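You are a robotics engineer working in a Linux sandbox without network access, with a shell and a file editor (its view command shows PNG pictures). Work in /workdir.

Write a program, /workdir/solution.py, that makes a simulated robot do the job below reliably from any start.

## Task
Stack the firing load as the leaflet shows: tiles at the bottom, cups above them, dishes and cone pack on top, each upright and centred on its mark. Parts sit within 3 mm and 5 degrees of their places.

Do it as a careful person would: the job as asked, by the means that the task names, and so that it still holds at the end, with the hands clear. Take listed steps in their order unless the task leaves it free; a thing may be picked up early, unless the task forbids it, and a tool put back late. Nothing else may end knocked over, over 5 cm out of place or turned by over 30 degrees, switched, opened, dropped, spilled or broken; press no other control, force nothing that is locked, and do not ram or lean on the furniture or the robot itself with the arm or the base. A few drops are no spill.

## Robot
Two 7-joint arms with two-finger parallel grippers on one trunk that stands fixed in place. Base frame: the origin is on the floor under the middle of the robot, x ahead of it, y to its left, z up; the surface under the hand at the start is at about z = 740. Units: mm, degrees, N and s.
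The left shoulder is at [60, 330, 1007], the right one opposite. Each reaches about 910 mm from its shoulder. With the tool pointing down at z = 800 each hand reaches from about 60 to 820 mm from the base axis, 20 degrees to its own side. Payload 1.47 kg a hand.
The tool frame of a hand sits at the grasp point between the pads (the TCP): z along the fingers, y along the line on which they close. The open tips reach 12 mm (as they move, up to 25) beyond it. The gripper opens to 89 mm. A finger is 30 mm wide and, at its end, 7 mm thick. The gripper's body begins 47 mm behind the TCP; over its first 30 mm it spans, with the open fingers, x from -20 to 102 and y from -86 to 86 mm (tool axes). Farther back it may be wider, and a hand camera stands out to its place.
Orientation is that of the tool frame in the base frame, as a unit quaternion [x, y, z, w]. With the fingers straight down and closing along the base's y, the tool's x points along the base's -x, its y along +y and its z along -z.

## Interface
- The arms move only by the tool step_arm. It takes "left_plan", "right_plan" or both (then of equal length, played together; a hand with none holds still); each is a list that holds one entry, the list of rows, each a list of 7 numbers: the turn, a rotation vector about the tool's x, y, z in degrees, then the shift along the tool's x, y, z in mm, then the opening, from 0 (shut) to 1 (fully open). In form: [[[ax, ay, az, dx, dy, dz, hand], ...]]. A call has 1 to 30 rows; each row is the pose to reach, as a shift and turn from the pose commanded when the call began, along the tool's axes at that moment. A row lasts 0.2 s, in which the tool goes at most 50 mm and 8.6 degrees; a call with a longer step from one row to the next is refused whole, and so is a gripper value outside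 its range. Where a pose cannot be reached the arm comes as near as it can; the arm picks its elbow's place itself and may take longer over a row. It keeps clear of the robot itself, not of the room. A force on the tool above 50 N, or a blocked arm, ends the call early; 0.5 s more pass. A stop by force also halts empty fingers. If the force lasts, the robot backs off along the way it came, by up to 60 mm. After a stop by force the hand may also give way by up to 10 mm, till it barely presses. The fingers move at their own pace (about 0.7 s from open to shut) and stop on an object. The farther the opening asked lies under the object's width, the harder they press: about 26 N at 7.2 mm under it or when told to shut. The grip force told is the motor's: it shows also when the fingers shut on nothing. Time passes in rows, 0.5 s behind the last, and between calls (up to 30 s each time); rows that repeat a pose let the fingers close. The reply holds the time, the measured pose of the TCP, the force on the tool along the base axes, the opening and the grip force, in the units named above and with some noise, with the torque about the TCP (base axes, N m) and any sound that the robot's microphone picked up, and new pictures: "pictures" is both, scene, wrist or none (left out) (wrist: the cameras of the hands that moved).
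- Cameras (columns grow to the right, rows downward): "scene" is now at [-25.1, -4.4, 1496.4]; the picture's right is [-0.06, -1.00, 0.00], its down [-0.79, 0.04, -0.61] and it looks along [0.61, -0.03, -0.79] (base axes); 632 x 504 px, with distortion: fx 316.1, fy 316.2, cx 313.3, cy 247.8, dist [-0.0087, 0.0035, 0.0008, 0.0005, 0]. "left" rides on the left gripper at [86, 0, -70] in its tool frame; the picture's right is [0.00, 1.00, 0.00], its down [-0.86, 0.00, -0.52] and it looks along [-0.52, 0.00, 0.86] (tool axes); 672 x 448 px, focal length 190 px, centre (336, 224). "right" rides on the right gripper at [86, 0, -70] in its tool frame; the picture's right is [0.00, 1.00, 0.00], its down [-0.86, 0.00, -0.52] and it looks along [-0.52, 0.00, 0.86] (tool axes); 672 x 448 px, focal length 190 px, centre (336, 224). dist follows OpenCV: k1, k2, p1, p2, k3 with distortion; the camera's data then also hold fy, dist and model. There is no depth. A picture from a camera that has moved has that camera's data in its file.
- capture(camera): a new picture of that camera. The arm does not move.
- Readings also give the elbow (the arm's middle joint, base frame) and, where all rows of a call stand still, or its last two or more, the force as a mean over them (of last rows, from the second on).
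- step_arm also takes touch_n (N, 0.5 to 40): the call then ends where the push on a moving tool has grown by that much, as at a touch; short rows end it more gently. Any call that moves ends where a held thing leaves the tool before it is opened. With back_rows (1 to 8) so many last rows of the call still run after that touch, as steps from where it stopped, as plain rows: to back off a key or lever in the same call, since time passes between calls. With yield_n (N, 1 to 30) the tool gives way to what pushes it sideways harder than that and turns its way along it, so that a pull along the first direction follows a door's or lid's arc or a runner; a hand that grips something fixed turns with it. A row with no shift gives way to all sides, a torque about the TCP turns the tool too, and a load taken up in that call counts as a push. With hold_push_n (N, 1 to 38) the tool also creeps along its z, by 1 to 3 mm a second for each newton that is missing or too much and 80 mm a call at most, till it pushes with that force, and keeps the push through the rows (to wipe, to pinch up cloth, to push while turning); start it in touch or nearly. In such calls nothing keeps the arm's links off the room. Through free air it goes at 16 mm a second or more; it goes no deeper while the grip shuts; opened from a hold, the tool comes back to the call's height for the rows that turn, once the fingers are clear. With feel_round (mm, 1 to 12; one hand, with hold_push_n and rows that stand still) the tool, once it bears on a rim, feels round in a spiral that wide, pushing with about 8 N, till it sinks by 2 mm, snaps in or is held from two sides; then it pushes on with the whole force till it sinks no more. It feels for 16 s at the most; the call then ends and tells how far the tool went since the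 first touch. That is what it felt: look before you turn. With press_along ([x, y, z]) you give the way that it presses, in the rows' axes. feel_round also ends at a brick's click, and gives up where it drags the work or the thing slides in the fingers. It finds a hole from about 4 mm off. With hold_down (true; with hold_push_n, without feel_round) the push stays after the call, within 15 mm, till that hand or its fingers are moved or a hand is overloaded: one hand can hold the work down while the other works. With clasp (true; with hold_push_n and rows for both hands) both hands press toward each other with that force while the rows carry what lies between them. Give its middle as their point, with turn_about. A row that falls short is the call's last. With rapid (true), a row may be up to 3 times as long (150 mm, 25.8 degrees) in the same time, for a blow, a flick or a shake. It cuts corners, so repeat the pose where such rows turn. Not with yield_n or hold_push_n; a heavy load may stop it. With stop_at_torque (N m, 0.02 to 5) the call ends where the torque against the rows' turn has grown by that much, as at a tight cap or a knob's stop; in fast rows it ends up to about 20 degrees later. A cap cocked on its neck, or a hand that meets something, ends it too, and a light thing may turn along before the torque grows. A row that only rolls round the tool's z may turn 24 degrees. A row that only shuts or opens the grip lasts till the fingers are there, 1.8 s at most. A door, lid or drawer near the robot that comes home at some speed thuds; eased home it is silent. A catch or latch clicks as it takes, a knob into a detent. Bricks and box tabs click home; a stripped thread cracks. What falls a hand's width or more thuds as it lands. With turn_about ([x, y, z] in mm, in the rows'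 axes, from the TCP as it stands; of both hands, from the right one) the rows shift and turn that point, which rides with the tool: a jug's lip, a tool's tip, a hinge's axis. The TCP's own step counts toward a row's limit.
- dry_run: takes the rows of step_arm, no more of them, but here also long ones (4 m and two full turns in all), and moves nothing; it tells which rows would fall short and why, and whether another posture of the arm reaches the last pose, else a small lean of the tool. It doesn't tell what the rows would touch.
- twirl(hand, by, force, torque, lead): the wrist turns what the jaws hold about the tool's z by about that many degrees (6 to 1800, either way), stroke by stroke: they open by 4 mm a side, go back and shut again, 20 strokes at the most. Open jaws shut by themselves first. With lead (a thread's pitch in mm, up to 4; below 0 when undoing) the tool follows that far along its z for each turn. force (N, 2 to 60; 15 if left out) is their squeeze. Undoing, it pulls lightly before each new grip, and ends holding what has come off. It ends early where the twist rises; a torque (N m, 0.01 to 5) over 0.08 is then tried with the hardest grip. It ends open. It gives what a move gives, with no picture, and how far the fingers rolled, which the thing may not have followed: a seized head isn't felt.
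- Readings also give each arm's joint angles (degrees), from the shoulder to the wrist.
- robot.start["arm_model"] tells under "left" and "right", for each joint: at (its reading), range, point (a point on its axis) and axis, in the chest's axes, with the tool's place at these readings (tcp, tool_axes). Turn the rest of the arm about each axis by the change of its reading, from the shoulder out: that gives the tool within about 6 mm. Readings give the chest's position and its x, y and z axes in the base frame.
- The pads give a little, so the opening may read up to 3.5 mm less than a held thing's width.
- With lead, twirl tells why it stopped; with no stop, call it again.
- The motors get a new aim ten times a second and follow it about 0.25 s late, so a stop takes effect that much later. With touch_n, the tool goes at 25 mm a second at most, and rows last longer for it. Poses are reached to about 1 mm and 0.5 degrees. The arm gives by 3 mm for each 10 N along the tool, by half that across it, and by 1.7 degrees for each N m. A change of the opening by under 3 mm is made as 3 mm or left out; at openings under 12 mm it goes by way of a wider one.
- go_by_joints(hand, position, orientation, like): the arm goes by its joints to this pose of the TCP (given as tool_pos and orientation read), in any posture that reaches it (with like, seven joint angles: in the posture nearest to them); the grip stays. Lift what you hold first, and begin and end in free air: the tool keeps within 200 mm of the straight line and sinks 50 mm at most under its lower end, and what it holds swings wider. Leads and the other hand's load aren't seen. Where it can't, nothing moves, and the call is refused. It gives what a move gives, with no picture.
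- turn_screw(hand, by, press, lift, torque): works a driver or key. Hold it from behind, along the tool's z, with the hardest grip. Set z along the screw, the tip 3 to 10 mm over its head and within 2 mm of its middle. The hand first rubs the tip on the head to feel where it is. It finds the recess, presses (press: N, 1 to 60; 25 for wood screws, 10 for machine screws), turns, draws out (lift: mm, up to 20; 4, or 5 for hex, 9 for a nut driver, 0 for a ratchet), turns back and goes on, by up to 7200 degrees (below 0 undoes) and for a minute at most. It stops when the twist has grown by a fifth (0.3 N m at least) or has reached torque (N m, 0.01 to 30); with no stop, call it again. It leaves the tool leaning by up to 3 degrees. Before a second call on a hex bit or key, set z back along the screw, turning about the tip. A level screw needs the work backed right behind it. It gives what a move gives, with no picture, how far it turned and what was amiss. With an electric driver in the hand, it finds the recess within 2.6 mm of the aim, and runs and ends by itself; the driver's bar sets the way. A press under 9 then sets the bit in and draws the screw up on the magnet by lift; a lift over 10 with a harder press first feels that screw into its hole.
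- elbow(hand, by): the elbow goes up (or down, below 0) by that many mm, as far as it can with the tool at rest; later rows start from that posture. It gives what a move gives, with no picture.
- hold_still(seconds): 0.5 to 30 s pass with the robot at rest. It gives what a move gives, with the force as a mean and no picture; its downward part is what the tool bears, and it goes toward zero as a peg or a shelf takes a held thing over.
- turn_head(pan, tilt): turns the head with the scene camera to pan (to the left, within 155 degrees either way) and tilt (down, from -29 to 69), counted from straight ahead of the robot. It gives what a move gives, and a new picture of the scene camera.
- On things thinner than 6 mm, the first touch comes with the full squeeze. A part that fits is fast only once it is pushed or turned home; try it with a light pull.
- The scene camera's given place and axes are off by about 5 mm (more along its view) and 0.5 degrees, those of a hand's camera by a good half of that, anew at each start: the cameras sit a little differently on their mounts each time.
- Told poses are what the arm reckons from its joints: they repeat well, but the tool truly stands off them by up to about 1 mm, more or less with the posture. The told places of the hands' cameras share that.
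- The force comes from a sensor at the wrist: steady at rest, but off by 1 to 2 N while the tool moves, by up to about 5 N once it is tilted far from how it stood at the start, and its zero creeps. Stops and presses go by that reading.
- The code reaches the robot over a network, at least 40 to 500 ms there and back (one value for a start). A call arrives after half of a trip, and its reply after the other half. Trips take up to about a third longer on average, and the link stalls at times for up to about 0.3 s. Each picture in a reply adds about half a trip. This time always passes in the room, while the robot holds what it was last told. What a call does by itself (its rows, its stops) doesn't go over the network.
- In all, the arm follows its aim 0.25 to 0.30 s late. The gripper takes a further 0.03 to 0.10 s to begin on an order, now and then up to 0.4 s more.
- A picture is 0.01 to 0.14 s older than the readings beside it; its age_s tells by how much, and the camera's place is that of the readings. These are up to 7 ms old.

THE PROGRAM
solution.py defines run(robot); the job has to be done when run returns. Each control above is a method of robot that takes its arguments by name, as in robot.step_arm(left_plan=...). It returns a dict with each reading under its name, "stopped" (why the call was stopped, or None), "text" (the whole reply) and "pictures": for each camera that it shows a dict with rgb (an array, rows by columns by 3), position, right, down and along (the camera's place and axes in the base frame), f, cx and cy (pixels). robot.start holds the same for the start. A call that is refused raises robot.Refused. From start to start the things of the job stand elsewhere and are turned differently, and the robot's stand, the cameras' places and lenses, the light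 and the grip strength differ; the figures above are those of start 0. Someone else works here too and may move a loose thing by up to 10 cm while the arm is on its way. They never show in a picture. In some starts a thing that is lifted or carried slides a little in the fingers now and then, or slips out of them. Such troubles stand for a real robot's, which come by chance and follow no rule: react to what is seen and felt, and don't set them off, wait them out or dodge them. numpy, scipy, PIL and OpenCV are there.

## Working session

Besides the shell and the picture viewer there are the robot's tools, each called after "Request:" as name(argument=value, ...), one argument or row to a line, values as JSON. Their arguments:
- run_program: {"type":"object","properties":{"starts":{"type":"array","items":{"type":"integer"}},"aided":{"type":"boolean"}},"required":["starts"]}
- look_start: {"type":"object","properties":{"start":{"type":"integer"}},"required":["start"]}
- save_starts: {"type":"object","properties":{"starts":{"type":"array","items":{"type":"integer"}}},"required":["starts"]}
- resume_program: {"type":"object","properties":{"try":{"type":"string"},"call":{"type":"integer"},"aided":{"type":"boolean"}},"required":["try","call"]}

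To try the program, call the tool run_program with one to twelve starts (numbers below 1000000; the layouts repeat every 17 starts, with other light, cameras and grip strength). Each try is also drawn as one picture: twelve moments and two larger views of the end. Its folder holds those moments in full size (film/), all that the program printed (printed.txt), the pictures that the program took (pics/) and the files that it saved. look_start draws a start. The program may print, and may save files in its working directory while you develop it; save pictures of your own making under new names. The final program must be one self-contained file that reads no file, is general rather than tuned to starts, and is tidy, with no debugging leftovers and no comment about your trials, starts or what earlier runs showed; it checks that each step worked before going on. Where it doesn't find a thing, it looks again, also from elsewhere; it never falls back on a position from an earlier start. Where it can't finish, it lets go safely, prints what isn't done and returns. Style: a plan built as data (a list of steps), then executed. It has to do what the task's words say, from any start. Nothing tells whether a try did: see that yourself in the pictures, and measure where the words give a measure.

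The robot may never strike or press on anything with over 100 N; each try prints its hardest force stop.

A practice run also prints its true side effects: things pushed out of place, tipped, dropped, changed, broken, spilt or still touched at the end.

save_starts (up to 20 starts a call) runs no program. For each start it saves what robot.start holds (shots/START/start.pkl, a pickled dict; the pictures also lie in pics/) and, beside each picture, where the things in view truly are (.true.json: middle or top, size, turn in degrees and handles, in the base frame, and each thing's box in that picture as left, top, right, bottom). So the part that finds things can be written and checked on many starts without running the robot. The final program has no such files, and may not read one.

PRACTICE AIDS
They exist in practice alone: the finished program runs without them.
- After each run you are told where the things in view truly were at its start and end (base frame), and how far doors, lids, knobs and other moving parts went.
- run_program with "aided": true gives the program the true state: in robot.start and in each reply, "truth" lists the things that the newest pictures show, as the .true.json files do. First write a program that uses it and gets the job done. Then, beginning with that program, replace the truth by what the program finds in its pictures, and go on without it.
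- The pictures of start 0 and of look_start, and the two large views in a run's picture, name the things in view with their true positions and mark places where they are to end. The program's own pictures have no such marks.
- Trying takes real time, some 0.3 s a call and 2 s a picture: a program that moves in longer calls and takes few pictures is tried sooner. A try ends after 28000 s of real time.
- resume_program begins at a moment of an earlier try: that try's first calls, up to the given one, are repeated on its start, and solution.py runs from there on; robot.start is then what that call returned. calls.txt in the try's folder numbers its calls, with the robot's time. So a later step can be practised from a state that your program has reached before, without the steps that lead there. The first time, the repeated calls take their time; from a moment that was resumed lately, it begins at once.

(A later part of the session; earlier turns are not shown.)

```bash
cd /workdir; sed -n 368,425p src/10_parts.py; cat src/30_hand.py src/40_find.py
```

```text
                flanks(body.half_x, 2.0, body.high - 1.5, eye, int(body.high / 3), hue, shade),
                flanks(spigot.half_x, spigot.low + 2.0, spigot.high - 2.5, eye, 5, shade)]


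class Pot(Kind):
    symmetry = 0.0

    def __init__(self, name, radius, height, colour, tip_height):
        self.name, self.colour, self.tip_height = name, colour, tip_height
        self.solids = (Solid(radius, None, 0.0, height),)
        levels = np.linspace(6.0, height - 6.0, 4)
        self.patches = {
            0: (Patch(colour, 1.3, ring(radius - 2.0, height)), Patch(colour, -1.0, ring(8.0, height, 8)),
                Patch(colour, -0.4, ring(radius + 12.0, height))),
            90: (Patch(colour, 1.35, section(np.linspace(8 - radius, radius - 8, 5), levels)),
                 Patch(colour, -0.5, section((-radius - 10, radius + 10), levels)),
                 Patch(colour, -0.5, section((-14, 0, 14), (-10.0, height + 8.0)))),
            180: (Patch(colour, 0.65, ring(radius - 5.0, 8.0)), Patch(colour, 0.65, ring(8.0, 0.0, 8)),
                  Patch(colour, -0.6, ring(radius + 12.0, 8.0)))}

    def edges(self, eye):
        radius, height = self.solids[0].half_x, self.height
        cue, taper = (self.colour, "falls"), 0.02 * height
        from_the_side = abs(eye[2]) < 0.5 * np.hypot(eye[0], eye[1])
        foot = (radius - 6.0, 0.8) if from_the_side else (radius - 1.1 - taper, 4.6 + 2 * taper)
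        inner = circle((0, 0, height - 0.2), radius - 3.7, 40, (self.colour, "rises"))
        return [brim(*foot, -1, eye, 40, cue),
                brim(radius - 0.2, height + 0.2, 1, eye, 40, cue),
                inner.only(np.full(40, eye[2] > height + 0.15 * np.hypot(eye[0], eye[1]))),
                flanks(radius - taper, 8.0, height - 2.0, eye, int(height / 5), cue)]


class Tile(Kind):
    name, symmetry, grip_turns, tip_height, max_lean = "tile", 90.0, (0.0, 90.0, 180.0, 270.0), 2.2, 25.0
    solids = (Solid(23.0, 23.0, 0.0, 9.0),)
    patches = {0: (Patch("pink", 0.6, ring(9.5, 9.0)), Patch("white", 0.4, area((-18, 18), (-18, 18), 9.0)),
                   Patch("white", -0.4, rectangle((0, 0), 28.0, 28.0, 9.0, 8.0).points))}

    def __init__(self):
        angles = np.arange(16) * np.pi / 8
        radii = np.tile((18.3, 13.6), 8)
        star = np.column_stack([radii * np.cos(angles), radii * np.sin(angles)])
        self.marks = [rectangle((0, 0), 23.0, 23.0, self.height, 3.5, ("light", "falls")),
                      polygon(star, self.height, 2.5, ("pink", "falls"), trim=2.3),
                      circle((0, 0, self.height), 4.6, 12, ("yellow", "falls"))]

    def edges(self, eye):
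        return self.marks


class ConePack(Kind):
    name, grip_turns, tip_height, max_lean = "cone pack", (0.0, 90.0, 180.0, 270.0), 2.5, 25.0
    solids = (Solid(24.0, 9.0, 0.0, 12.0), Solid(18.0, 3.0, 12.0, 36.0))
    cones = (Patch("pink", 0.25, area((-15,), (0,), 19.0)), Patch("green", 0.25, area((15,), (0,), 19.0)))
    lying = (Patch("brick", 0.8, section(np.linspace(-20, 20, 9), (3, 9))),
             Patch("brick", -0.4, section((-32, 32), (3, 9))),
             Patch("brick", -0.4, section(np.linspace(-20, 20, 9), (-8, 24))), *cones)
    patches = {0: (Patch("brick", 0.8, area(np.linspace(-20, 20, 9), (-5, 5), 6.0)),
# ------------------------------------------------------------------------------------------
# The hands
# ------------------------------------------------------------------------------------------

FULL_OPENING = 88.7
FINGERS_DOWN = np.diag([-1.0, 1.0, -1.0])
ARM_LENGTH = 649.0            # from the shoulder to the wrist, stretched
WRIST_BACK, WRIST_ASIDE = 247.0, 76.0
ROLL_RANGE = (-8.0, 325.0)    # of the hand's yaw against the bearing from its shoulder
EASY_POSTURE = [-100.0, 35.0, 120.0, 120.0, -25.0, 85.0, -135.0]   # in it no joint's stop limits the reach ahead


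class Setback(Exception):
    """Something did not go as it should; the step is begun anew after a fresh look."""


def tool_axes(yaw, lean=0.0):
    """Fingers down, leaning about the closing line; above zero the camera's side goes down."""
    return turn(yaw * UP) @ FINGERS_DOWN @ turn((0, -lean, 0))


def tool_yaw(frame):
    return yaw_of(frame[:3, :3] @ FINGERS_DOWN)


def tip_reach(opening):
    """How far the fingertips reach beyond the TCP; they swing on links."""
    return np.sqrt(55.0 ** 2 - (opening / 2 - 8.9) ** 2) - 29.6


def gripper_boxes(opening):
    """The gripper as boxes in the tool's axes: (x from, x to, y from, y to, z from, z to)."""
    tip, inner = tip_reach(opening), opening / 2
    finger = [(-15.0, 15.0, inner, inner + 7.0, tip - 38.0, tip),
              (-9.0, 9.0, inner + 7.0, inner + 13.0, tip - 38.0, tip - 9.0),
              (-15.0, 15.0, inner + 2.0, inner + 22.0, tip - 60.0, tip - 38.0),
              (-15.0, 15.0, inner + 22.0, inner + 36.0, tip - 70.0, tip - 50.0)]
    mirrored = [(x0, x1, -y1, -y0, z0, z1) for x0, x1, y0, y1, z0, z1 in finger]
    return finger + mirrored + [(-22.0, 26.0, -inner - 44.0, inner + 44.0, -77.0, -47.0)]


@lru_cache(maxsize=64)
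def gripper_points(opening):
    """Points all over the gripper, its camera and the wrist behind them."""
    boxes = gripper_boxes(opening) + [(26.0, 104.0, -26.0, 26.0, -77.0, -47.0),
                                      (26.0, 114.0, -24.0, 24.0, -110.0, -77.0),
                                      (-24.0, 24.0, -72.0, 72.0, -110.0, -77.0)]
    points = [ring(42.0, -80.0, 12)] + [ring(58.0, -back, 24) for back in (80.0, 115.0, 160.0, 220.0, 290.0)]
    for box in boxes:
        spacing = 8.0 if box[5] > -40 else 16.0 if box[5] > -60 else 32.0
        axes = [np.linspace(box[i], box[i + 1], int((box[i + 1] - box[i]) / spacing) + 2) for i in (0, 2, 4)]
        grid = np.stack(np.meshgrid(*axes), -1).reshape(-1, 3)
        on_edge = (np.isclose(grid, box[0::2]) | np.isclose(grid, box[1::2]))
        points.append(grid[(on_edge.sum(1) > 1) | np.isclose(grid[:, 2], box[5])])
    return np.vstack(points)


class Hand:
    """One arm: its readings, straight moves of its tool, its grip and its camera."""

    def __init__(self, robot, name):
        self.robot, self.name = robot, name
        self.side = 1.0 if name == "left" else -1.0
        self.mount = np.zeros(6)
        self.asked = FULL_OPENING
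        self.read(robot.start)
        self.aim = self.pose
        chest = pose(robot.start["chest position"], np.array(robot.start["chest axes"], float).T)
        self.shoulder = apply(chest, robot.start["arm_model"][name]["point"][0])
        self.held = None        # the thing in the fingers
        self.in_hand = None     # its pose in the tool's axes
        self.held_width = 0.0
        self.taken_from = None
        self.missed = []        # poses that the tool did not get to
        self.eased = False

    def read(self, reply):
        self.pose = pose(reply[self.name + "_tool_pos"],
                         Rotation.from_quat(reply[self.name + "_orientation"]).as_matrix())
        self.opening = float(reply[self.name + "_gripper_width"])
        self.force = np.array(reply[self.name + "_wrist_force"], float)
        self.joints = list(reply[self.name + "_joint angles"])
        self.stopped = reply.get("stopped")

    @property
    def cramped(self):
        """Whether the arm may be in a posture in which a joint's stop limits its reach."""
        return not self.eased or self.joints[1] < 0 < self.joints[0]

    @property
    def holding(self):
        return self.held is not None and abs(self.opening - self.held_width) < 4.0

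    @property
    def load(self):
        """The pose of what it holds."""
        return self.pose @ self.in_hand

    def bringing(self, target, height):
        """The tool's pose when what it holds is that high over the target."""
        return shifted(target, height * UP) @ inverse(self.in_hand)

    def picture(self, data):
        blockers = []
        for x0, x1, y0, y1, z0, z1 in gripper_boxes(self.opening):
            frame = self.pose @ pose(((x0 + x1) / 2, (y0 + y1) / 2, 0))
            blockers.append((frame, Solid((x1 - x0) / 2 + 1.0, (y1 - y0) / 2 + 1.0, z0 - 1.0, z1 + 1.0)))
        return Picture(data, self.mount, self, blockers)

    def look(self):
        return self.picture(self.robot.capture(camera=self.name)["pictures"][self.name])

    def roll(self, frame):
        """The tool's yaw, unwrapped in the way that the wrist turns."""
        bearing = np.degrees(np.arctan2(*(frame[:2, 3] - self.shoulder[:2])[::-1]))
        middle = np.mean(ROLL_RANGE)
        against = wrap(self.side * (tool_yaw(frame) - bearing) - middle) + middle
        return bearing + self.side * against, against

    def spare_reach(self, frame):
        """By how much the arm could still stretch at this pose; below zero it is out of reach."""
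        if not ROLL_RANGE[0] <= self.roll(frame)[1] <= ROLL_RANGE[1]:
            return -1000.0
        to_wrist = frame[:3, 3] - WRIST_BACK * frame[:3, 2] - self.shoulder
        along = to_wrist @ frame[:3, 2]
        aside = np.linalg.norm(to_wrist - along * frame[:3, 2]) - WRIST_ASIDE
        return ARM_LENGTH - float(np.hypot(along, aside))

    def row(self, frame):
        shift = apply(inverse(self.aim), frame[:3, 3])
        return [*map(float, turn_between(self.aim, frame)), *map(float, shift), float(self.asked / FULL_OPENING)]

    def reaches(self, *frames):
        """Asks the robot whether the tool would get through these poses."""
        way = [f for a, b in zip((self.aim, *frames), frames) for f in self.between(a, b, 400.0, 60.0)]
        try:
            return "fall short" not in self.robot.dry_run(**{self.name + "_plan": [[self.row(f) for f in way]]})["text"]
        except self.robot.Refused:
            return False

    def between(self, start, end, speed, spin):
        """Poses, one a row, on the straight way from one pose to another."""
        yaws = self.roll(start)[0], self.roll(end)[0]
        tilts = [turn(-yaw * UP) @ frame[:3, :3] for yaw, frame in zip(yaws, (start, end))]
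        swing = Rotation.from_matrix(tilts[0].T @ tilts[1]).as_rotvec(degrees=True)
        shift = end[:3, 3] - start[:3, 3]
        angle = np.hypot(yaws[1] - yaws[0], np.linalg.norm(swing))
        count = int(np.ceil(max(np.linalg.norm(shift) / speed, angle / spin, 1e-6)))
        return [pose(start[:3, 3] + t * shift, turn((yaws[0] + t * (yaws[1] - yaws[0])) * UP) @ tilts[0] @ turn(t * swing))
                for t in np.arange(1, count + 1) / count]

    def play(self, frames, **options):
        """Runs through the poses; False if the robot ended the move early."""
        while frames:
            rows = list(takewhile(lambda row: np.linalg.norm(row[:3]) < 160, map(self.row, frames[:30])))
            self.read(self.robot.step_arm(**{self.name + "_plan": [rows]}, **options))
            reached, frames = frames[len(rows) - 1], frames[len(rows):]
            error = np.concatenate([self.pose[:3, 3] - reached[:3, 3], reached[:3, :3] @ turn_between(reached, self.pose)])
            if self.stopped:
                note(self.name, "stopped:", self.stopped, self.pose[:3, 3], self.force)  # DBG
                self.aim = self.pose
                return False
            # Rows count from the pose last asked for, so only a part of the error is taken over.
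            self.aim = nudged(reached, 0.4 * error)
            if np.linalg.norm(error[:3]) > 5 or np.linalg.norm(error[3:]) > 3:
                note(self.name, "fell short", error)  # DBG
                self.aim, self.stopped = self.pose, "it fell short"
                return False
        return True

    def move(self, *targets, speed=35.0, spin=7.5, **options):
        frames, start = [], self.aim
        for target in targets:
            frames += self.between(start, target, speed, spin)
            start = target
        return self.play(frames + [start], **options)

    def go(self, *targets, **options):
        if not self.move(*targets, **options):
            if self.holding or not self.held:
                self.missed.append(targets[-1])
            raise Setback(f"the {self.name} hand stopped on its way: {self.stopped}")

    def ease(self, frame):
        """Goes by the joints to a pose in free air, and takes up the easy posture there."""
        self.read(self.robot.go_by_joints(hand=self.name, position=frame[:3, 3].tolist(), like=EASY_POSTURE,
                                          orientation=Rotation.from_matrix(frame[:3, :3]).as_quat().tolist()))
        self.aim, self.eased = self.pose, True

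    def settle(self, target, within=0.45):
        """Goes to a pose nearby, and corrects till it is there."""
        for _ in range(4):
            self.go(target, speed=8.0, spin=2.0)
            if gap(self.pose, target) < within and np.linalg.norm(turn_between(self.pose, target)) < 0.4:
                return

    def grip(self, opening):
        self.asked = float(np.clip(opening, 0, FULL_OPENING))
        return self.play([self.aim] * 2)


# ------------------------------------------------------------------------------------------
# Finding the parts on the table
# ------------------------------------------------------------------------------------------

CELL = 2.0
MAP_CORNER = np.array([200.0, -720.0])
MAP_SIZE = (420, 720)       # cells along x and y
TALL = 350.0                # taken as the height of whatever can't be seen over


def to_cells(points):
    return (points[..., :2] - MAP_CORNER) / CELL


def footprint(corners):
    """The cells under a convex body."""
    cover = np.zeros(MAP_SIZE[::-1], np.uint8)
    cv2.fillConvexPoly(cover, cv2.convexHull(np.round(to_cells(corners)).astype(np.int32)), 1)
    return cover


def nearest(pictures, frame):
    return sorted(pictures, key=lambda picture: gap(picture.camera, frame))[:6]


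def blur(image, sigma):
    return cv2.GaussianBlur(image, (0, 0), sigma).reshape(image.shape)


def tones(picture, on_table):
    """Warmth, greenness and lightness of each pixel against those of the bare table round it."""
    logs = np.log(blur(picture.rgb.astype(np.float32), 0.7) + 8)
    full = logs @ np.array([(1, -0.5, 1 / 3), (0, 1, 1 / 3), (-1, -0.5, 1 / 3)], np.float32)
    small, on_table = full[2::4, 2::4], on_table[2::4, 2::4]
    shown = small[on_table] if on_table.any() else small.reshape(-1, 3)
    shown = shown[shown[:, 2] > np.median(shown[:, 2]) - 0.5]
    bare = usual = np.median(shown[shown[:, 0] <= np.percentile(shown[:, 0], 60)], axis=0)
    for spread in ((0.08, 0.025, 0.25), (0.05, 0.02, 0.2), (0.05, 0.02, 0.2)):
        trust = (on_table * np.exp(-0.5 * (((small - bare) / spread) ** 2).sum(-1))).astype(np.float32)[..., None]
        total, weight = (blur(image, 7) + 0.05 * blur(image, 25) for image in (trust * small, trust))
        bare = (total + 0.002 * usual) / (weight + 0.002)
    return full - cv2.resize(bare, (picture.width, picture.height))


class Survey:
    """Pictures from several sides, merged into level maps of how much each spot shows a colour."""

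    def __init__(self, pictures, table_z, known=()):
        self.pictures, self.table_z = pictures, table_z
        self.things, self.layers = list(known), {}
        self.steepness, self.weights, self.tones = [], [], []
        for picture in pictures:
            pixels = np.stack(np.meshgrid(np.arange(picture.width), np.arange(picture.height)), -1)
            ground = picture.ground(pixels, table_z)
            weight = (unit(ground - picture.eye)[..., 2] ** 2).astype(np.float32)
            for frame, solid in picture.blockers:
                picture.blank(weight, apply(frame, solid.corners()))
            on_table = (weight > 0) & (np.abs(ground[..., :2] - (530.0, 0.0)) < (220.0, 600.0)).all(-1)
            self.steepness.append(weight)
            self.tones.append(tones(picture, on_table))

    def focus(self, z):
        """Leaves out the pixels of the things found so far that stand higher than z."""
        self.layers, self.weights = {}, [weight.copy() for weight in self.steepness]
        for thing in (t for t in self.things if t.top > z + 4.0):
            for (picture, weight), solid in product(zip(self.pictures, self.weights), thing.kind.solids):
                picture.blank(weight, apply(thing.pose, solid.corners(2.0)))

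    def merged(self, images, z):
        to_base = np.array([(CELL, 0, MAP_CORNER[0]), (0, CELL, MAP_CORNER[1]), (0, 0, z), (0, 0, 1)])
        return sum(cv2.warpPerspective(image, picture.lens @ inverse(picture.camera)[:3] @ to_base, MAP_SIZE,
                                       flags=cv2.INTER_LINEAR | cv2.WARP_INVERSE_MAP)
                   for picture, image in zip(self.pictures, images))

    def layer(self, colour, z):
        if (colour, z) not in self.layers:
            low, high = np.array(COLOURS[colour], np.float32).T
            softness = 4 * np.array(COLOUR_BLUR, np.float32)
            shares = (np.clip(np.minimum(t - low, high - t) / softness + 0.5, 0, 1) for t in self.tones)
            shown = [w * s[..., 0] * s[..., 1] * s[..., 2] for w, s in zip(self.weights, shares)]
            self.layers[colour, z] = self.merged(shown, z) / (self.merged(self.weights, z) + 0.05)
        return self.layers[colour, z]

    def likeness(self, kind, roll, z):
        """For each cell, how much it looks like a part resting there at best, and at which yaw."""
        best, yaws = np.full(MAP_SIZE[::-1], -9.0, np.float32), np.zeros(MAP_SIZE[::-1], np.float32)
        patches = [Patch(p.colour, p.weight, apply(kind.rest(roll), p.points)) for p in kind.patches[roll]]
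        half = int(max(np.linalg.norm(patch.points[:, :2], axis=1).max() for patch in patches) / CELL) + 1
        for yaw in np.arange(0.0, 360.0 if roll % 180 else kind.symmetry or 1.0, 6.0):
            kernels = {}
            for patch in patches:
                kernel = kernels.setdefault((patch.colour, z + round(patch.points[0, 2])), np.zeros((2 * half + 1,) * 2))
                cells = np.round(apply(upright(0, 0, 0, yaw), patch.points) / CELL).astype(int) + half
                np.add.at(kernel, (cells[:, 1], cells[:, 0]), patch.weight / len(cells))
            score = sum(cv2.filter2D(self.layer(*key), -1, kernel) for key, kernel in kernels.items())
            yaws[score > best] = yaw
            best = np.maximum(best, score)
        return blur(best, 0.7), yaws

    def candidates(self, kind, roll, count, z, region):
        """The likeliest spots for a part that rests so, as (likeness, fit of its outlines, thing)."""
        score, yaws = self.likeness(kind, roll, z)
        score *= region
        for _ in range(count):
            row, column = np.unravel_index(score.argmax(), score.shape)
            likeness = float(score[row, column])
            if likeness < 0.55:
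                return
            cv2.circle(score, (int(column), int(row)), int(1.8 * kind.solids[0].narrow / CELL), -9.0, -1)
            spot = upright(*(MAP_CORNER + CELL * np.array([column, row])), z, yaws[row, column])
            near = nearest(self.pictures, spot)
            if roll % 180:
                found = max((fit(kind, spot @ upright(0, 0, 0, by) @ kind.rest(roll), near, SLIDE_AND_TURN, (6.0, 6.0, 12.0),
                                 self.things) for by in (range(0, 360, 45) if kind is CUP else (0,))), key=lambda f: f.match)
            else:
                found = fit(kind, spot @ kind.rest(roll), near, spans=(5.0, 5.0, 5.0), others=self.things)
            note("  candidate", kind.name, likeness, found.pose[:3, 3], yaw_of(found.pose), found.match, found.seen, roll)  # DBG
            yield likeness, found, Thing(kind, found.pose)

    def missing(self, kinds=KIT):
        counts = {kind: KIT[kind] - sum(thing.kind is kind for thing in self.things) for kind in kinds}
        return {kind: count for kind, count in counts.items() if count > 0}

    def find_standing(self, kinds, by_colour=False):
        """Takes in the parts of these kinds that stand upright on the table."""
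        if self.missing(kinds):
            self.focus(self.table_z)
            self.accept([candidate for kind, count in self.missing(kinds).items()
                         for candidate in self.candidates(kind, 0, count + 2, self.table_z, 1.0)], by_colour)

    def find_strays(self, shelves):
        """Looks for the parts still missing in any rest, on the table and on these shelves."""
        candidates = []
        for shelf in [None, *shelves] if self.missing() else ():
            z, region = self.table_z, 1.0
            if shelf:
                z, region = shelf.top, footprint(apply(shelf.pose, shelf.kind.corners()))
            self.focus(z)
            for kind, count in self.missing().items():
                for roll in kind.patches:
                    candidates += self.candidates(kind, roll, count + 1, z, region)
        self.accept(candidates)

    def accept(self, candidates, by_colour=False):
        """Takes in the convincing candidates, best first.  Going by colour alone does for the
        shelves while the cameras aren't calibrated, and the outlines don't yet fit closely."""
        merits = [(likeness + (0.7 if by_colour else found.match * found.good()), thing) for likeness, found, thing in candidates]
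        for merit, thing in sorted(merits, key=lambda pair: -pair[0]):
            if merit >= 1.48 and self.missing([thing.kind]) and not any(overlap(thing, other) for other in self.things):
                self.things.append(thing)

    def blocked(self, height):
        """The cells that, at this height, are seen against something else than the table."""
        z = self.table_z + height
        weight = self.merged(self.weights, z)
        return blur(weight / (weight + 0.05) - self.layer("table", z), 1.5) > 0.62

    def surroundings(self):
        """Where the table's top is, and how high at most whatever else there is stands over it."""
        self.focus(self.table_z)
        x, y = np.meshgrid(*(corner + CELL * np.arange(size) for corner, size in zip(MAP_CORNER, MAP_SIZE)))
        covered = self.blocked(0.0)
        before_table = (covered[np.abs(y[:, 0]) < 400].mean(0) > 0.4) & (x[0] < 450)
        floor = x < np.max(x[0][before_table], initial=x.min()) + 8.0
        covered &= ~floor
        heights, rising = np.zeros(covered.shape, np.float32), covered.copy()
        for level in (15.0, 30.0, 55.0, 90.0, 140.0):
            heights[rising] = level
            rising &= self.blocked(level)
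        heights = np.minimum(heights, 45.0 + CELL * cv2.distanceTransform(np.uint8(covered), cv2.DIST_L2, 3))
        # The leaflet is the big thing that stands behind the parts.
        behind = cv2.morphologyEx(np.uint8(covered & (x > 640) & (x < 950)), cv2.MORPH_CLOSE, np.ones((15, 15)))
        for outline in cv2.findContours(behind, cv2.RETR_EXTERNAL, cv2.CHAIN_APPROX_SIMPLE)[0]:
            _, row, _, rows = cv2.boundingRect(outline)
            if rows * CELL > 230 and abs(y[row + rows // 2, 0]) < 420:
                cv2.fillConvexPoly(heights, cv2.convexHull(np.vstack([outline, outline + (60, 0)])), TALL)
        return ~floor & (heights == 0), heights


def overlap(thing, other):
    """Whether one thing would be inside another."""
    body = thing.kind.solids[0]
    return other.kind.solids[0].distance(apply(inverse(other.pose), thing.middle)) < min(0.8 * body.narrow, body.high / 2 - 2.0)


class Table:
    """What is believed to be on the table."""

    def __init__(self):
        self.z = 740.0
        self.things = []
        self.top = np.ones(MAP_SIZE[::-1], bool)
        self.bulk = np.zeros(MAP_SIZE[::-1], np.float32)

    def others(self, *things):
        return [t for t in self.things if t not in things]
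```

```bash
cd /workdir; cat src/50_plan.py; cat dev/dbg.py dev/build.py dev/ed.py
```

```text
# ------------------------------------------------------------------------------------------
# Choosing grips and ways that are in reach and clear of everything
# ------------------------------------------------------------------------------------------

MARGINS = (13.0, 9.0, 6.0, 4.0, 2.0)
HOVER = 22.0          # of the fingertips over a part, before they go down round it
LEANS = (0.0, -8.0, 8.0, -14.0, 14.0, -20.0, 20.0, -25.0, 25.0, -30.0, 30.0, -36.0, 36.0, -42.0, 42.0)


class Relief:
    """How high everything on the table stands, grown by a margin to all sides."""

    def __init__(self, table, without=()):
        self.table = table
        self.things = table.others(*without)
        self.grown = {}

    def heights(self, margin):
        if margin not in self.grown:
            size = 2 * int(margin / CELL) + 1
            heights = cv2.dilate(self.table.bulk, np.ones((size, size), np.uint8)) + np.float32(self.table.z)
            for thing in self.things:
                for solid in thing.kind.solids:
                    corners = apply(thing.pose, solid.corners(margin))
                    top = corners[:, 2].max() - (margin if isinstance(thing.kind, Shelf) else 0.0)
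                    heights[(footprint(corners) > 0) & (heights < top)] = top
            self.grown[margin] = heights
        return self.grown[margin]

    def lift_needed(self, points, margin):
        cells = np.round(to_cells(points)).astype(int)
        heights = self.heights(margin)
        below = heights[np.clip(cells[:, 1], 0, heights.shape[0] - 1), np.clip(cells[:, 0], 0, heights.shape[1] - 1)]
        return float((below - points[:, 2]).max())

    def clearance(self, points):
        if self.lift_needed(points, MARGINS[-1]) >= 0:
            return 0.0
        return next(margin for margin in MARGINS if self.lift_needed(points, margin) < 0)

    def way_over(self, points):
        """The lift that takes the points over everything, and the widest margin that allows one."""
        for margin in MARGINS:
            lift = max(0.0, self.lift_needed(points, margin) + 5.0)
            if points[:, 2].min() + lift < self.table.z + 230.0 or not lift:
                return lift, margin
        return 0.0, 0.0


def standing_grip(kind, yaw, lean):
    """The tool's pose, in a part's axes, when it holds the part upright."""
    axes = tool_axes(yaw, lean)
    tip_z = kind.tip_height + 15.0 * abs(np.sin(np.radians(lean)))
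    middle = (kind.tip_height + min(kind.solids[0].high, kind.tip_height + 30.0)) / 2
    tip = middle * UP + axes[:, 2] * (middle - tip_z) / np.cos(np.radians(lean))
    return pose(tip - tip_reach(kind.width(yaw)) * axes[:, 2], axes)


def turning_grip(kind, rolls, yaw, lean):
    """The tool's pose, in a part's axes, when it takes the part at one roll to set it down at
    another; and from how high the part is then let go, for the fingertips to stay clear."""
    body, reach = kind.solids[0], tip_reach(kind.width(yaw))
    axes = kind.rest(rolls[0])[:3, :3].T @ tool_axes(yaw, lean)
    grip = pose(body.high / 2 * UP + (10.0 - reach) * axes[:, 2], axes)
    for roll, most in zip(rolls, (np.inf, body.high / 2 - 1.0)):
        rest = kind.rest(roll)
        short = max(0.0, 3.0 - apply(rest @ grip, ((-15.0, 0, reach), (15.0, 0, reach)))[:, 2].min())
        grip = shifted(grip, min(short, most) * rest[2, :3])
    return grip, max(0.0, short - most)


def hover_height(thing, tool):
    """How far the tool has to rise for the fingertips to be well over the thing."""
    return max(thing.top - tool[2, 3] + 22.0 + HOVER, 45.0)


def pose_cost(hand, tool, rise, opening, relief):
    """How awkward a pose of the tool is; infinite where it can't be used."""
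    spare = min(hand.spare_reach(tool), hand.spare_reach(shifted(tool, rise * UP)))
    clearance = relief.clearance(apply(tool, gripper_points(opening))) if spare > 5.0 else 0.0
    if not clearance:
        return np.inf
    roll = hand.roll(tool)[1]
    near_stop = max(0.0, 15.0 - roll) + max(0.0, roll - 290.0) / 2
    misses = sum(gap(tool, missed) < 30 and np.linalg.norm(turn_between(tool, missed)) < 22 for missed in hand.missed)
    return (0.12 * max(0.0, 30.0 - spare) + 14.0 / clearance - 14.0 / MARGINS[0] + 0.06 * near_stop + roll / 900.0
            + 4.0 * misses)


@dataclass
class Route:
    """How one hand takes a part, and where it sets it down."""
    cost: float = np.inf
    hand: Hand = None
    width: float = 0.0
    grip: np.ndarray = None       # the tool's pose in the part's axes
    twist: float = 0.0            # by which the part ends turned about its own axis, against the target
    target: np.ndarray = None


def best_route(hands, thing, target, relief, more_lean=0.0):
    """The easiest way to take an upright part to the target."""
    kind, best = thing.kind, Route()
    turns = kind.grip_turns or np.arange(0.0, 360.0, 15.0)
    widths = [kind.width(by) for by in turns]
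    for lean in (lean for lean in LEANS if abs(lean) <= kind.max_lean + more_lean):
        lean_cost = abs(lean) * 2.5 / kind.max_lean
        if lean_cost >= best.cost:
            break
        grips = [standing_grip(kind, by, lean) for by in turns]
        hover = hover_height(thing, thing.pose @ grips[0])
        for hand in hands:
            picks, places = ([pose_cost(hand, frame @ grip, hover, width + 2 * kind.room, relief)
                              for grip, width in zip(grips, widths)] for frame in (thing.pose, target))
            for i, j in product(range(len(turns)), repeat=2):
                twist = turns[j] - turns[i]
                cost = (lean_cost + picks[i] + places[j] + (widths[i] - min(widths)) / 40.0
                        + abs(wrap(yaw_of(thing.pose) - yaw_of(target) - twist)) / 600.0)
                if cost < best.cost and not (kind.symmetry and wrap(twist, kind.symmetry)):
                    best = Route(cost, hand, widths[i], grips[i], twist, target)
    return best


def relay_route(hands, thing, target, relief):
    """The easiest way to a free spot from which a hand can take the part on to the target.
    Its cost is that of both moves."""
    kind, routes = thing.kind, []
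    spots = free_spots(kind, relief, np.arange(0.0, kind.symmetry or 1.0, 45.0))
    for spot in sorted(spots, key=lambda spot: gap(spot, thing.pose) + gap(spot, target) + spot[0, 3])[:400:5]:
        onward = best_route(hands, Thing(kind, spot), target, relief)
        first = best_route(hands, thing, spot, relief, 17.0) if np.isfinite(onward.cost) else onward
        if np.isfinite(first.cost):
            routes.append(replace(first, cost=first.cost + onward.cost))
        if len(routes) > 5:
            break
    return min(routes, key=lambda route: route.cost, default=Route())


def turning_routes(hands, thing, roll, spots, relief):
    """Ways to take a fallen part and set it on one of the spots at that roll, the easiest first."""
    kind, routes = thing.kind, []
    width = kind.width(90.0)
    leans = (0.0, -15.0, 15.0, -30.0, 30.0) if roll == thing.roll else (-60.0, -53.0, -45.0, 30.0, 37.0, 45.0)
    for hand, yaw, lean in product(hands, (90.0, 270.0), leans):
        grip, drop = turning_grip(kind, (thing.roll, roll), yaw, lean)
        tool = thing.pose @ grip
        pick = pose_cost(hand, tool, hover_height(thing, tool), width + 2 * kind.room, relief) + abs(lean) / 100.0
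        if np.isfinite(pick) and (kind.rest(roll) @ grip)[2, 2] < -0.45:
            for spot in spots:
                target = shifted(spot @ kind.rest(roll), drop * UP)
                cost = (pick + pose_cost(hand, target @ grip, 60.0, width + 2 * kind.room, relief) + gap(spot, tool) / 300.0
                        + max(0.0, 120.0 - hand.spare_reach(target @ grip)) / 60.0)
                routes.append(Route(cost, hand, width, grip, 0.0, target))
    return sorted((route for route in routes if np.isfinite(route.cost)), key=lambda route: route.cost)


def free_spots(kind, relief, yaws, roll=0):
    """Level poses on the bare table at which a part would rest with room round it."""
    table, outline = relief.table, apply(kind.rest(roll), outline_points(kind.solids[0], 20.0)) * (1, 1, 0)
    for x, y, yaw in product(np.arange(400.0, 641.0, 40.0), np.arange(-400.0, 401.0, 40.0), yaws):
        spot = upright(x, y, table.z, yaw)
        points = apply(spot, outline)
        cells = np.round(to_cells(points)).astype(int)
        if table.top[cells[:, 1], cells[:, 0]].all() and relief.lift_needed(points, MARGINS[0]) < 1.0:
            yield spot


def way(hand, target, relief):
    """Poses that take the tool, and what it holds, to the target: over the things on the table,
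    and before those that are too tall for that."""
    points = np.vstack([gripper_points(round(opening)) for opening in (hand.opening, hand.asked or hand.opening)])
    if hand.held:
        # What is held may slide down in the fingers on the way.
        outline = np.vstack([outline_points(solid) for solid in hand.held.kind.solids])
        sag = np.clip(hand.held.kind.overlap - 8.0, 3.0, 22.0)
        points = np.vstack([points, apply(hand.in_hand, outline), apply(hand.in_hand, outline - sag * UP)])
    start, ways = hand.aim, []
    for limit in (np.inf, 660.0, 620.0, 580.0, 540.0, 500.0, 460.0):
        pulls = [max(0.0, end[0, 3] - limit) for end in (start, target)]
        if ways and not any(pulls):
            continue
        corners = [start, shifted(start, (-pulls[0], 0, 0)), shifted(target, (-pulls[1], 0, 0)), target]
        frames = [start] + [frame for a, b in zip(corners, corners[1:]) for frame in hand.between(a, b, 12.0, 5.0)]
        lifts, margins = np.array([relief.way_over(apply(frame, points)) for frame in frames]).T
        # The ends are given; only what lies between them can bar the way.
        free = [gap(frame, start) < 15 or gap(frame, target) < 15 for frame in frames]
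        margins = np.where(free, np.maximum(margins, 0.5), margins)
        lifts = maximum_filter1d(lifts, 3)
        lifts = np.minimum(np.maximum.accumulate(lifts), np.maximum.accumulate(lifts[::-1])[::-1])
        lifts = np.array([(lifts - 6.0 * np.abs(np.arange(len(lifts)) - i)).max() for i in range(len(lifts))])
        frames = [shifted(frame, lift * UP) for frame, lift in zip(frames, lifts)]
        shortfall = max(0.0, 5.0 - min(hand.spare_reach(frame) for frame in frames))
        cost = (max(frame[2, 3] for frame in frames) + 0.2 * sum(pulls) + 30.0 * shortfall
                + np.sum(60.0 / (margins + 0.01) - 60.0 / (MARGINS[0] + 0.01)))
        ways.append((cost, margins.min(), frames))
    _, margin, frames = min(ways, key=lambda option: option[0])
    if not margin:
        hand.missed.append(target)
        raise Setback(f"the {hand.name} hand has no free way")
    return frames[:-1:2] + [frames[-1], target]


def outline_points(solid, grow=0.0):
    if solid.half_y is None:
        return np.vstack([solid.corners(grow), ring(solid.half_x / 2, solid.low, 6)])
    axes = [np.linspace(-half, half, int(half / 10) + 2) for half in (solid.half_x + grow, solid.half_y + grow)]
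    return np.stack(np.meshgrid(*axes, (solid.low, solid.high)), -1).reshape(-1, 3)




# ---- development aids
import pickle as _pk
_LOG=[]; _SNAPS=[]
np.set_printoptions(precision=2,suppress=True,linewidth=200)
_OUT=open('notes.txt','w')
def note(*a):
    print(*[('%.2f'%x if isinstance(x,(float,np.floating)) else x) for x in a],flush=True,file=_OUT)
_print=print
def print(*a,**k):
    _print(*a,**k)
    if 'file' not in k: _print(*a,file=_OUT,flush=True)
def snap(kind,frame,pictures,others=()):
    pic=pictures[-1]; size=260
    u,v=pic.project(apply(frame,[0,0,kind.height/2]))
    half=min(260,int(max(20,1.3*np.abs(pic.project(apply(frame,np.vstack([s.corners() for s in kind.solids])))-(u,v)).max())))
    s=size/(2*half); u0,v0=u-half,v-half
    im=cv2.warpAffine(np.ascontiguousarray(pic.rgb[:,:,::-1]),np.array([[s,0,-u0*s],[0,s,-v0*s]]),(size,size),flags=cv2.INTER_CUBIC)
    t=Trace(pic,kind,frame,others,3.)
    if len(t.local):
        off,w=t.peaks(1.)
        for p,o,ww in zip(t.pixels,off,w):
            q=np.clip((p-(u0,v0))*s,-999,999)
            cv2.circle(im,(int(q[0]*16),int(q[1]*16)),14,(0,255,0) if abs(o)<.9 and ww>.3 else (0,0,255),-1,cv2.LINE_AA,4)
    im=np.ascontiguousarray(im[::-1,::-1]); _SNAPS.append(im)
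    cv2.putText(im,'%d p%s'%(len(_SNAPS)-1,getattr(pic,'index','')),(2,14),0,.5,(0,255,255),1)
    note('   snap',len(_SNAPS)-1,'pic',getattr(pic,'index',''))
_KINDS={'bottom kiln shelf':BASE,'slotted kiln shelf':SHELF,'short kiln prop':SHORT_PROP,'tall kiln prop':TALL_PROP,'unfired pink tile':TILE,'unfired teal cup':CUP,'unfired yellow dish':DISH,'cone pack':CONES}
_HALF={BASE:10,SHELF:5,SHORT_PROP:21,TALL_PROP:36,TILE:4.2,CUP:22,DISH:10,CONES:18}
def _true(thing,pic,P=None):
    c=apply(thing.pose if P is None else P,[0,0,_HALF[thing.kind]])
    ts=[t for t in (pic.truth or []) if _KINDS.get(t['name']) is thing.kind]
    return (min(ts,key=lambda t:np.linalg.norm(t['centre']-c)),c) if ts else (None,c)
def true_of(thing,pic,P=None):
    t,c=_true(thing,pic,P)
    return '| true %s yaw %s tilt %s d %s'%(t['centre'],t['yaw'],t['tilt'],np.round(t['centre']-c,1)) if t else ''
def true_hold(hand,pic):
    t,c=_true(hand.held,pic)
    if t and (np.linalg.norm(t['centre']-c)>3.5 or abs(t['tilt']-tilt_of(hand.held.pose))>2.5):
        print('MISHELD',hand.held.kind.name,'pic',pic.index,_LOG[pic.index]['tag'],np.round(hand.pose[:3,:3].T@(t['centre']-c),1),t['tilt'],t['yaw'])
def check_stock(table,pictures):
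    seen=[]
    for p in pictures[::-1]:
        for t in p.truth or []:
            k=_KINDS.get(t['name'])
            if k is None or any(np.linalg.norm(np.subtract(t['centre'],o))<5 for o in seen): continue
            seen.append(t['centre'])
            d=min([np.linalg.norm(apply(o.pose,[0,0,_HALF[k]])-t['centre']) for o in table.things if o.kind is k]+[999])
            if d>5: print('UNFOUND',t['name'],t['centre'],t['yaw'],t['tilt'],round(d))
def report(job,step,thing,pic):
    t,c=_true(thing,pic)
    if t:
        d=np.subtract(t['centre'],apply(job.place_of(step),[0,0,_HALF[thing.kind]]))
        note('placed',step.words,'true',d.round(1),t['tilt'])
        if np.linalg.norm(d)>3.6 or t['tilt']>1.5: print('OFF',step.words,d.round(1),t['tilt'])
def tag(pic,name,thing=None):
    e=_LOG[pic.index]; e['tag']=name
    e['thing']=next((i for i,t in enumerate(_JOB[0].table.things) if t is thing),None)
    return pic
def tag_last(name,thing=None):
    e=_LOG[-1]; e['tag']=name; e['thing']=next((i for i,t in enumerate(_JOB[0].table.things) if t is thing),None)
def tag_all(pics,name,thing=None):
    for p in pics: tag(p,name,thing)
def _logged_look(self):
    r=self.robot.capture(camera=self.name)
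    p=self.picture(r['pictures'][self.name]); p.index=len(_LOG); p.truth=r.get('truth')
    job=_JOB[0]; ts=job.table.things
    _LOG.append(dict(hand=self.name,tool=self.pose.copy(),opening=self.opening,told=p.told,focal=p.focal,mount=self.mount.copy(),
        png=cv2.imencode('.png',p.rgb)[1],held=self.held.kind.name if self.held else None,in_hand=self.in_hand,tag='',truth=p.truth,
        thing=None,force=self.force,joints=self.joints,
        things=[(t.kind.name,t.pose.copy(),t is job.base or t in job.done.values()) for t in ts],z=job.table.z))
    return p
Hand.look=_logged_look
_JOB=[]
_init=Job.__init__
def _job_init(self,robot):
    _JOB.append(self); _init(self,robot)
Job.__init__=_job_init
_run=run
def run(robot):
    import traceback,time
    t0=time.process_time()
    try: _run(robot)
    except Exception: print(traceback.format_exc())
    finally:
        print('cpu',round(time.process_time()-t0),'pictures',len(_LOG))
        _pk.dump(dict(log=_LOG,snaps=[cv2.imencode('.jpg',s)[1] for s in _SNAPS]),open('log.pkl','wb'))
import glob,sys
src=''.join(open(f).read() for f in sorted(glob.glob('/workdir/src/*.py')))
if 'final' in sys.argv:
    src=''.join(l for l in src.splitlines(True) if not l.rstrip().endswith('# DBG'))
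else:
    src+=open('/workdir/dev/dbg.py').read()
    for a in sys.argv[1:]: src+='\n'+open(a).read()
open('/workdir/solution.py','w').write(src)
compile(src,'solution.py','exec')
print(len(src.splitlines()),'lines')
def sub(f,a,b,n=1):
    s=open(f).read(); assert s.count(a)>=1,(f,a); assert n==0 or s.count(a)==n,(f,a,s.count(a)); open(f,'w').write(s.replace(a,b))
def cut(f,a,b,new=''):
    s=open(f).read(); i=s.index(a); j=s.index(b,i); open(f,'w').write(s[:i]+new+s[j:])
```

```bash
cd /workdir; sed -n 1,260p src/60_job.py
```

```text
# ------------------------------------------------------------------------------------------
# The job
# ------------------------------------------------------------------------------------------

@dataclass(frozen=True)
class Place:
    """Put a part on a shelf (0 is the bottom one), at a spot in the shelf's axes, so high over it."""
    words: str
    kind: Kind
    level: int
    spot: tuple = (0.0, 0.0)
    rise: float = 0.0


@dataclass(frozen=True)
class Review:
    """Look whether everything on a shelf still stands as it should."""
    words: str
    level: int


PLAN = [
    Place("the first tile on the bottom shelf", TILE, 0, RINGS[0]),
    Place("the second tile on the bottom shelf", TILE, 0, RINGS[1]),
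    Place("the first short prop on its peg", SHORT_PROP, 0, PEGS[0]),
    Place("the second short prop on its peg", SHORT_PROP, 0, PEGS[1]),
    Place("the third short prop on its peg", SHORT_PROP, 0, PEGS[2]),
    Review("the check of the bottom shelf", 0),
    Place("the middle shelf on the short props", SHELF, 0, rise=SHORT_PROP.shoulder),
    Place("the first cup on the middle shelf", CUP, 1, RINGS[0]),
    Place("the second cup on the middle shelf", CUP, 1, RINGS[1]),
    Place("the first tall prop on its spigot", TALL_PROP, 1, PEGS[0]),
    Place("the second tall prop on its spigot", TALL_PROP, 1, PEGS[1]),
    Place("the third tall prop on its spigot", TALL_PROP, 1, PEGS[2]),
    Review("the check of the middle shelf", 1),
    Place("the top shelf on the tall props", SHELF, 1, rise=TALL_PROP.shoulder),
    Place("the cone pack on the top shelf", CONES, 2, RECTANGLE),
    Place("the first dish on the top shelf", DISH, 2, RINGS[0]),
    Place("the second dish on the top shelf", DISH, 2, RINGS[1]),
    Review("the check of the top shelf", 2),
]

# Poses of the left tool (x, y, height over the table, yaw, lean); the right one's are mirrored.
PARKED = (400.0, 440.0, 290.0, 30.0, 0.0)
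VIEWS = ((500.0, 380.0, 230.0, 20.0, 0.0), (600.0, 330.0, 210.0, 90.0, 0.0), (600.0, 260.0, 200.0, 180.0, -20.0),
         (560.0, 150.0, 200.0, 265.0, 0.0), (540.0, 40.0, 190.0, 110.0, -15.0), (580.0, 60.0, 190.0, 0.0, 20.0))
OTHER_VIEWS = ((430.0, 300.0, 200.0, 60.0, 0.0), (480.0, 400.0, 200.0, 150.0, 0.0), (450.0, 200.0, 200.0, 220.0, 0.0),
               (440.0, 60.0, 200.0, 70.0, 0.0))
ATTEMPTS = 9                  # at one step; moving a part to a better spot first counts as one
AWKWARD = 4.5                 # the cost of a route above which a move in two stages is considered
AIMED = (0.8, 1.5)            # mm and degrees: a part is set down anew while it is farther off
ALLOWED = (2.0, 3.0)          # and taken up anew if it is farther off once let go
SEATED = 3.0                  # how far over its seat a part may seem to stand
FEELERS = ((0, 0), (0, 0), (1.8, 0), (-1.8, 0), (0, 1.8), (0, -1.8))    # shifts at which a peg is felt for


class Job:
    def __init__(self, robot):
        self.robot = robot
        self.hands = [Hand(robot, "left"), Hand(robot, "right")]
        self.table = Table()
        self.base = None
        self.done = {}          # for each step that is done, the thing that it placed
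        self.calibrated = False

    def carry_out(self, plan):
        """Works through the steps, and tells which of them are left undone."""
        attempts, unsure = Counter(), True
        while True:
            left = [step for step in plan if step not in self.done]
            if not left or attempts[left[0]] >= ATTEMPTS:
                return left
            step = left[0]
            attempts[step] += 1
            try:
                if unsure:
                    self.empty_hands()
                    self.survey(thorough=attempts[step] > 3)
                    unsure = False
                    attempts[step] -= 1
                elif isinstance(step, Place):
                    self.place(step)
                else:
                    self.review(step)
            except (Setback, self.robot.Refused) as trouble:
                print(f"At {step.words}: {trouble}.")
                unsure = True

    def withdraw(self):
        """Leaves both hands empty and clear of the work."""
        for action in (self.empty_hands, *(lambda hand=hand: self.retire(hand) for hand in self.hands)):
            try:
                action()
            except (Setback, self.robot.Refused) as trouble:
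                print(f"While withdrawing: {trouble}.")

    # The stack

    @property
    def stacked(self):
        return [thing for thing in (self.base, *self.done.values()) if thing]

    @property
    def shelves(self):
        return [thing for thing in self.stacked if isinstance(thing.kind, Shelf)]

    def place_of(self, step, twist=0.0):
        shelf = self.shelves[step.level]
        return shelf.pose @ upright(*step.spot, shelf.kind.height + step.rise, twist)

    def in_place(self, step, thing, limits):
        place, period = self.place_of(step), thing.kind.symmetry
        turned = abs(wrap(yaw_of(place) - yaw_of(thing.pose), period)) if period else 0.0
        note("  misfit", step.words, gap(place, thing.pose), turned)  # DBG
        return gap(place, thing.pose) <= limits[0] and turned <= limits[1]

    def reopen(self, steps):
        """Takes steps as not done, and with them the check of the uppermost shelf."""
        for step in steps:
            print(f"To be done again: {step.words}.")
            del self.done[step]
        for step in list(self.done):
            if isinstance(step, Review) and step.level >= len(self.shelves) - 1:
                del self.done[step]

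    # Moving about

    def station(self, hand, x, y, height, yaw, lean):
        return pose((x, hand.side * y, self.table.z + height), tool_axes(hand.side * yaw, lean))

    def travel(self, hand, target):
        hand.go(*way(hand, target, Relief(self.table, [hand.held])))

    def park(self, hand):
        parked = self.station(hand, *PARKED)
        if gap(hand.pose, parked) > 5 and (self.base or not hand.cramped):
            self.travel(hand, parked)
        if hand.cramped:
            note("easing", hand.name, hand.joints)  # DBG
            hand.ease(parked)

    def make_room(self, hand):
        for other in self.hands:
            if other is not hand or hand.cramped:
                self.park(other)

    def retire(self, hand):
        """Parks a hand; what it may still hold is set down where the hand is."""
        if hand.holding:
            hand.move(shifted(hand.aim, (self.table.z - hand.aim[2, 3]) * UP), speed=3.0, touch_n=3.0)
            self.let_go(hand)
        self.park(hand)

    # Looking

    def look_from(self, hand, station):
        """A picture from that pose, or from nearer by if the leaflet is in the way."""
        relief = Relief(self.table)
        while relief.way_over(apply(station, gripper_points(FULL_OPENING)))[1] < MARGINS[1] and station[0, 3] > 400:
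            station = shifted(station, (-10.0, 0, 0))
        hand.asked = FULL_OPENING
        self.travel(hand, station)
        return hand.look()

    def look_round(self, views):
        pictures = []
        for hand in self.hands:
            self.make_room(hand)
            pictures += [self.look_from(hand, self.station(hand, *view)) for view in views]
        return pictures

    def survey(self, thorough):
        """Finds all things anew; if some are missing, with more pictures from elsewhere."""
        pictures = self.look_round(VIEWS)
        if not self.calibrated:
            survey = Survey(pictures, self.table.z)
            survey.find_standing((BASE, SHELF), by_colour=True)
            self.table.z = calibrate(pictures, survey.things, self.table.z)
            self.calibrated = bool(survey.things)
        if thorough or not self.take_stock(pictures):
            self.take_stock(pictures + self.look_round(OTHER_VIEWS))
        if not self.base:
            raise Setback("the bottom shelf is not to be seen")

    def take_stock(self, pictures):
        """Brings the stack and the loose things up to date; False if parts are missing."""
        table = self.table
        table.things = self.find_stack(pictures)
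        survey = Survey(pictures, table.z, table.things)
        for kinds in ((BASE, SHELF), (CUP, DISH, TILE, CONES), (TALL_PROP, SHORT_PROP)):
            survey.find_standing(kinds)
        self.base = next((thing for thing in survey.things if thing.kind is BASE), None)
        survey.find_strays(self.shelves[-1:] + [t for t in survey.things if t.kind is SHELF and t not in self.stacked])
        table.things = survey.things
        table.top, table.bulk = survey.surroundings()
        note("stock", [kind.name for kind in survey.missing()])  # DBG
        check_stock(table, pictures)  # DBG
        return not survey.missing()

    def find_stack(self, pictures):
        """The things that still stand on the stack; the steps of all others are reopened."""
        while self.done:
            self.table.things = self.stacked
            near = nearest(pictures, self.base.pose)
            if self.measure_stack(near, 8.0):
                return self.confirm(near, (3.5, 5.0)) + self.stacked
            last = max((PLAN.index(step) for step in self.done if getattr(step, "kind", None) is SHELF), default=0)
            self.reopen([step for step in self.done if PLAN.index(step) >= last])
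        return []

    def measure(self, thing, pictures, span, match=0.45, depth=False):
        """Brings a resting thing's pose up to date; False if it isn't about there.  With depth,
        its size in the picture also corrects its height, as the arm reckons it in this posture."""
        twists = SLIDE_AND_TURN if thing.kind.symmetry or thing.roll % 180 else SLIDE
        spans, stiffness = (span, span, span / 2)[:len(twists)], [0.02] * len(twists) + [5.0] * depth
        twists = np.vstack([twists, FREE[2]]) if depth else twists
        found = fit(thing.kind, thing.pose, pictures, twists, spans, self.table.others(thing), np.array(stiffness))
        note("measure", thing.kind.name, found.pose[:3, 3], yaw_of(found.pose), "moved", found.pose[:3, 3] - thing.pose[:3, 3], found.match, found.seen, true_of(thing, pictures[-1], found.pose))  # DBG
        snap(thing.kind, found.pose, pictures, self.table.others(thing))  # DBG
        if found.good(match, 0.15):
            thing.pose = found.pose
        return found.good(match, 0.15)

    def measure_stack(self, pictures, span=5.0):
        """Measures the uppermost shelf, and takes along the stack and what is on it."""
        shelf = self.shelves[-1]
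        before = shelf.pose
        riders = [t for t in self.table.others(shelf, *(hand.held for hand in self.hands))
                  if t in self.stacked or shelf.bears(t)]
        if not self.measure(shelf, pictures, span, depth=True):
            return False
        for thing in riders:
            thing.pose = shelf.pose @ inverse(before) @ thing.pose
        return True

    def sight_stack(self, *pictures):
        if not self.measure_stack(pictures):
            raise Setback("the stack is not where it was")

    def confirm(self, pictures, limits):
        """Measures what stands on the uppermost shelf, and reopens the steps whose things are
        gone or off their places.  Gives the things that are off their places."""
        standing = {step: thing for step, thing in self.done.items() if thing and step.level == len(self.shelves) - 1}
        gone = [step for step, thing in standing.items() if not self.measure(thing, pictures, 4.0, 0.5)]
        off = [step for step, thing in standing.items() if step not in gone and not self.in_place(step, thing, limits)]
        self.reopen(gone + off)
        self.table.things = self.table.others(*(standing[step] for step in gone))
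        return [standing[step] for step in off]

    def review(self, step):
        shelf = self.shelves[step.level]
        hand = self.hands[0] if shelf.pose[1, 3] > 0 else self.hands[1]
        self.make_room(hand)
        x, y, height = min(shelf.pose[0, 3], 640.0), hand.side * shelf.pose[1, 3], shelf.top - self.table.z + 110.0
        pictures = [self.look_from(hand, self.station(hand, x, y, height, yaw, 0.0)) for yaw in (0.0, 90.0)]
        tag_all(pictures, "review", shelf)  # DBG
        self.sight_stack(*pictures)
        steps, things = len(self.done), len(self.table.things)
        self.confirm(pictures, ALLOWED)
        if len(self.table.things) < things:
```

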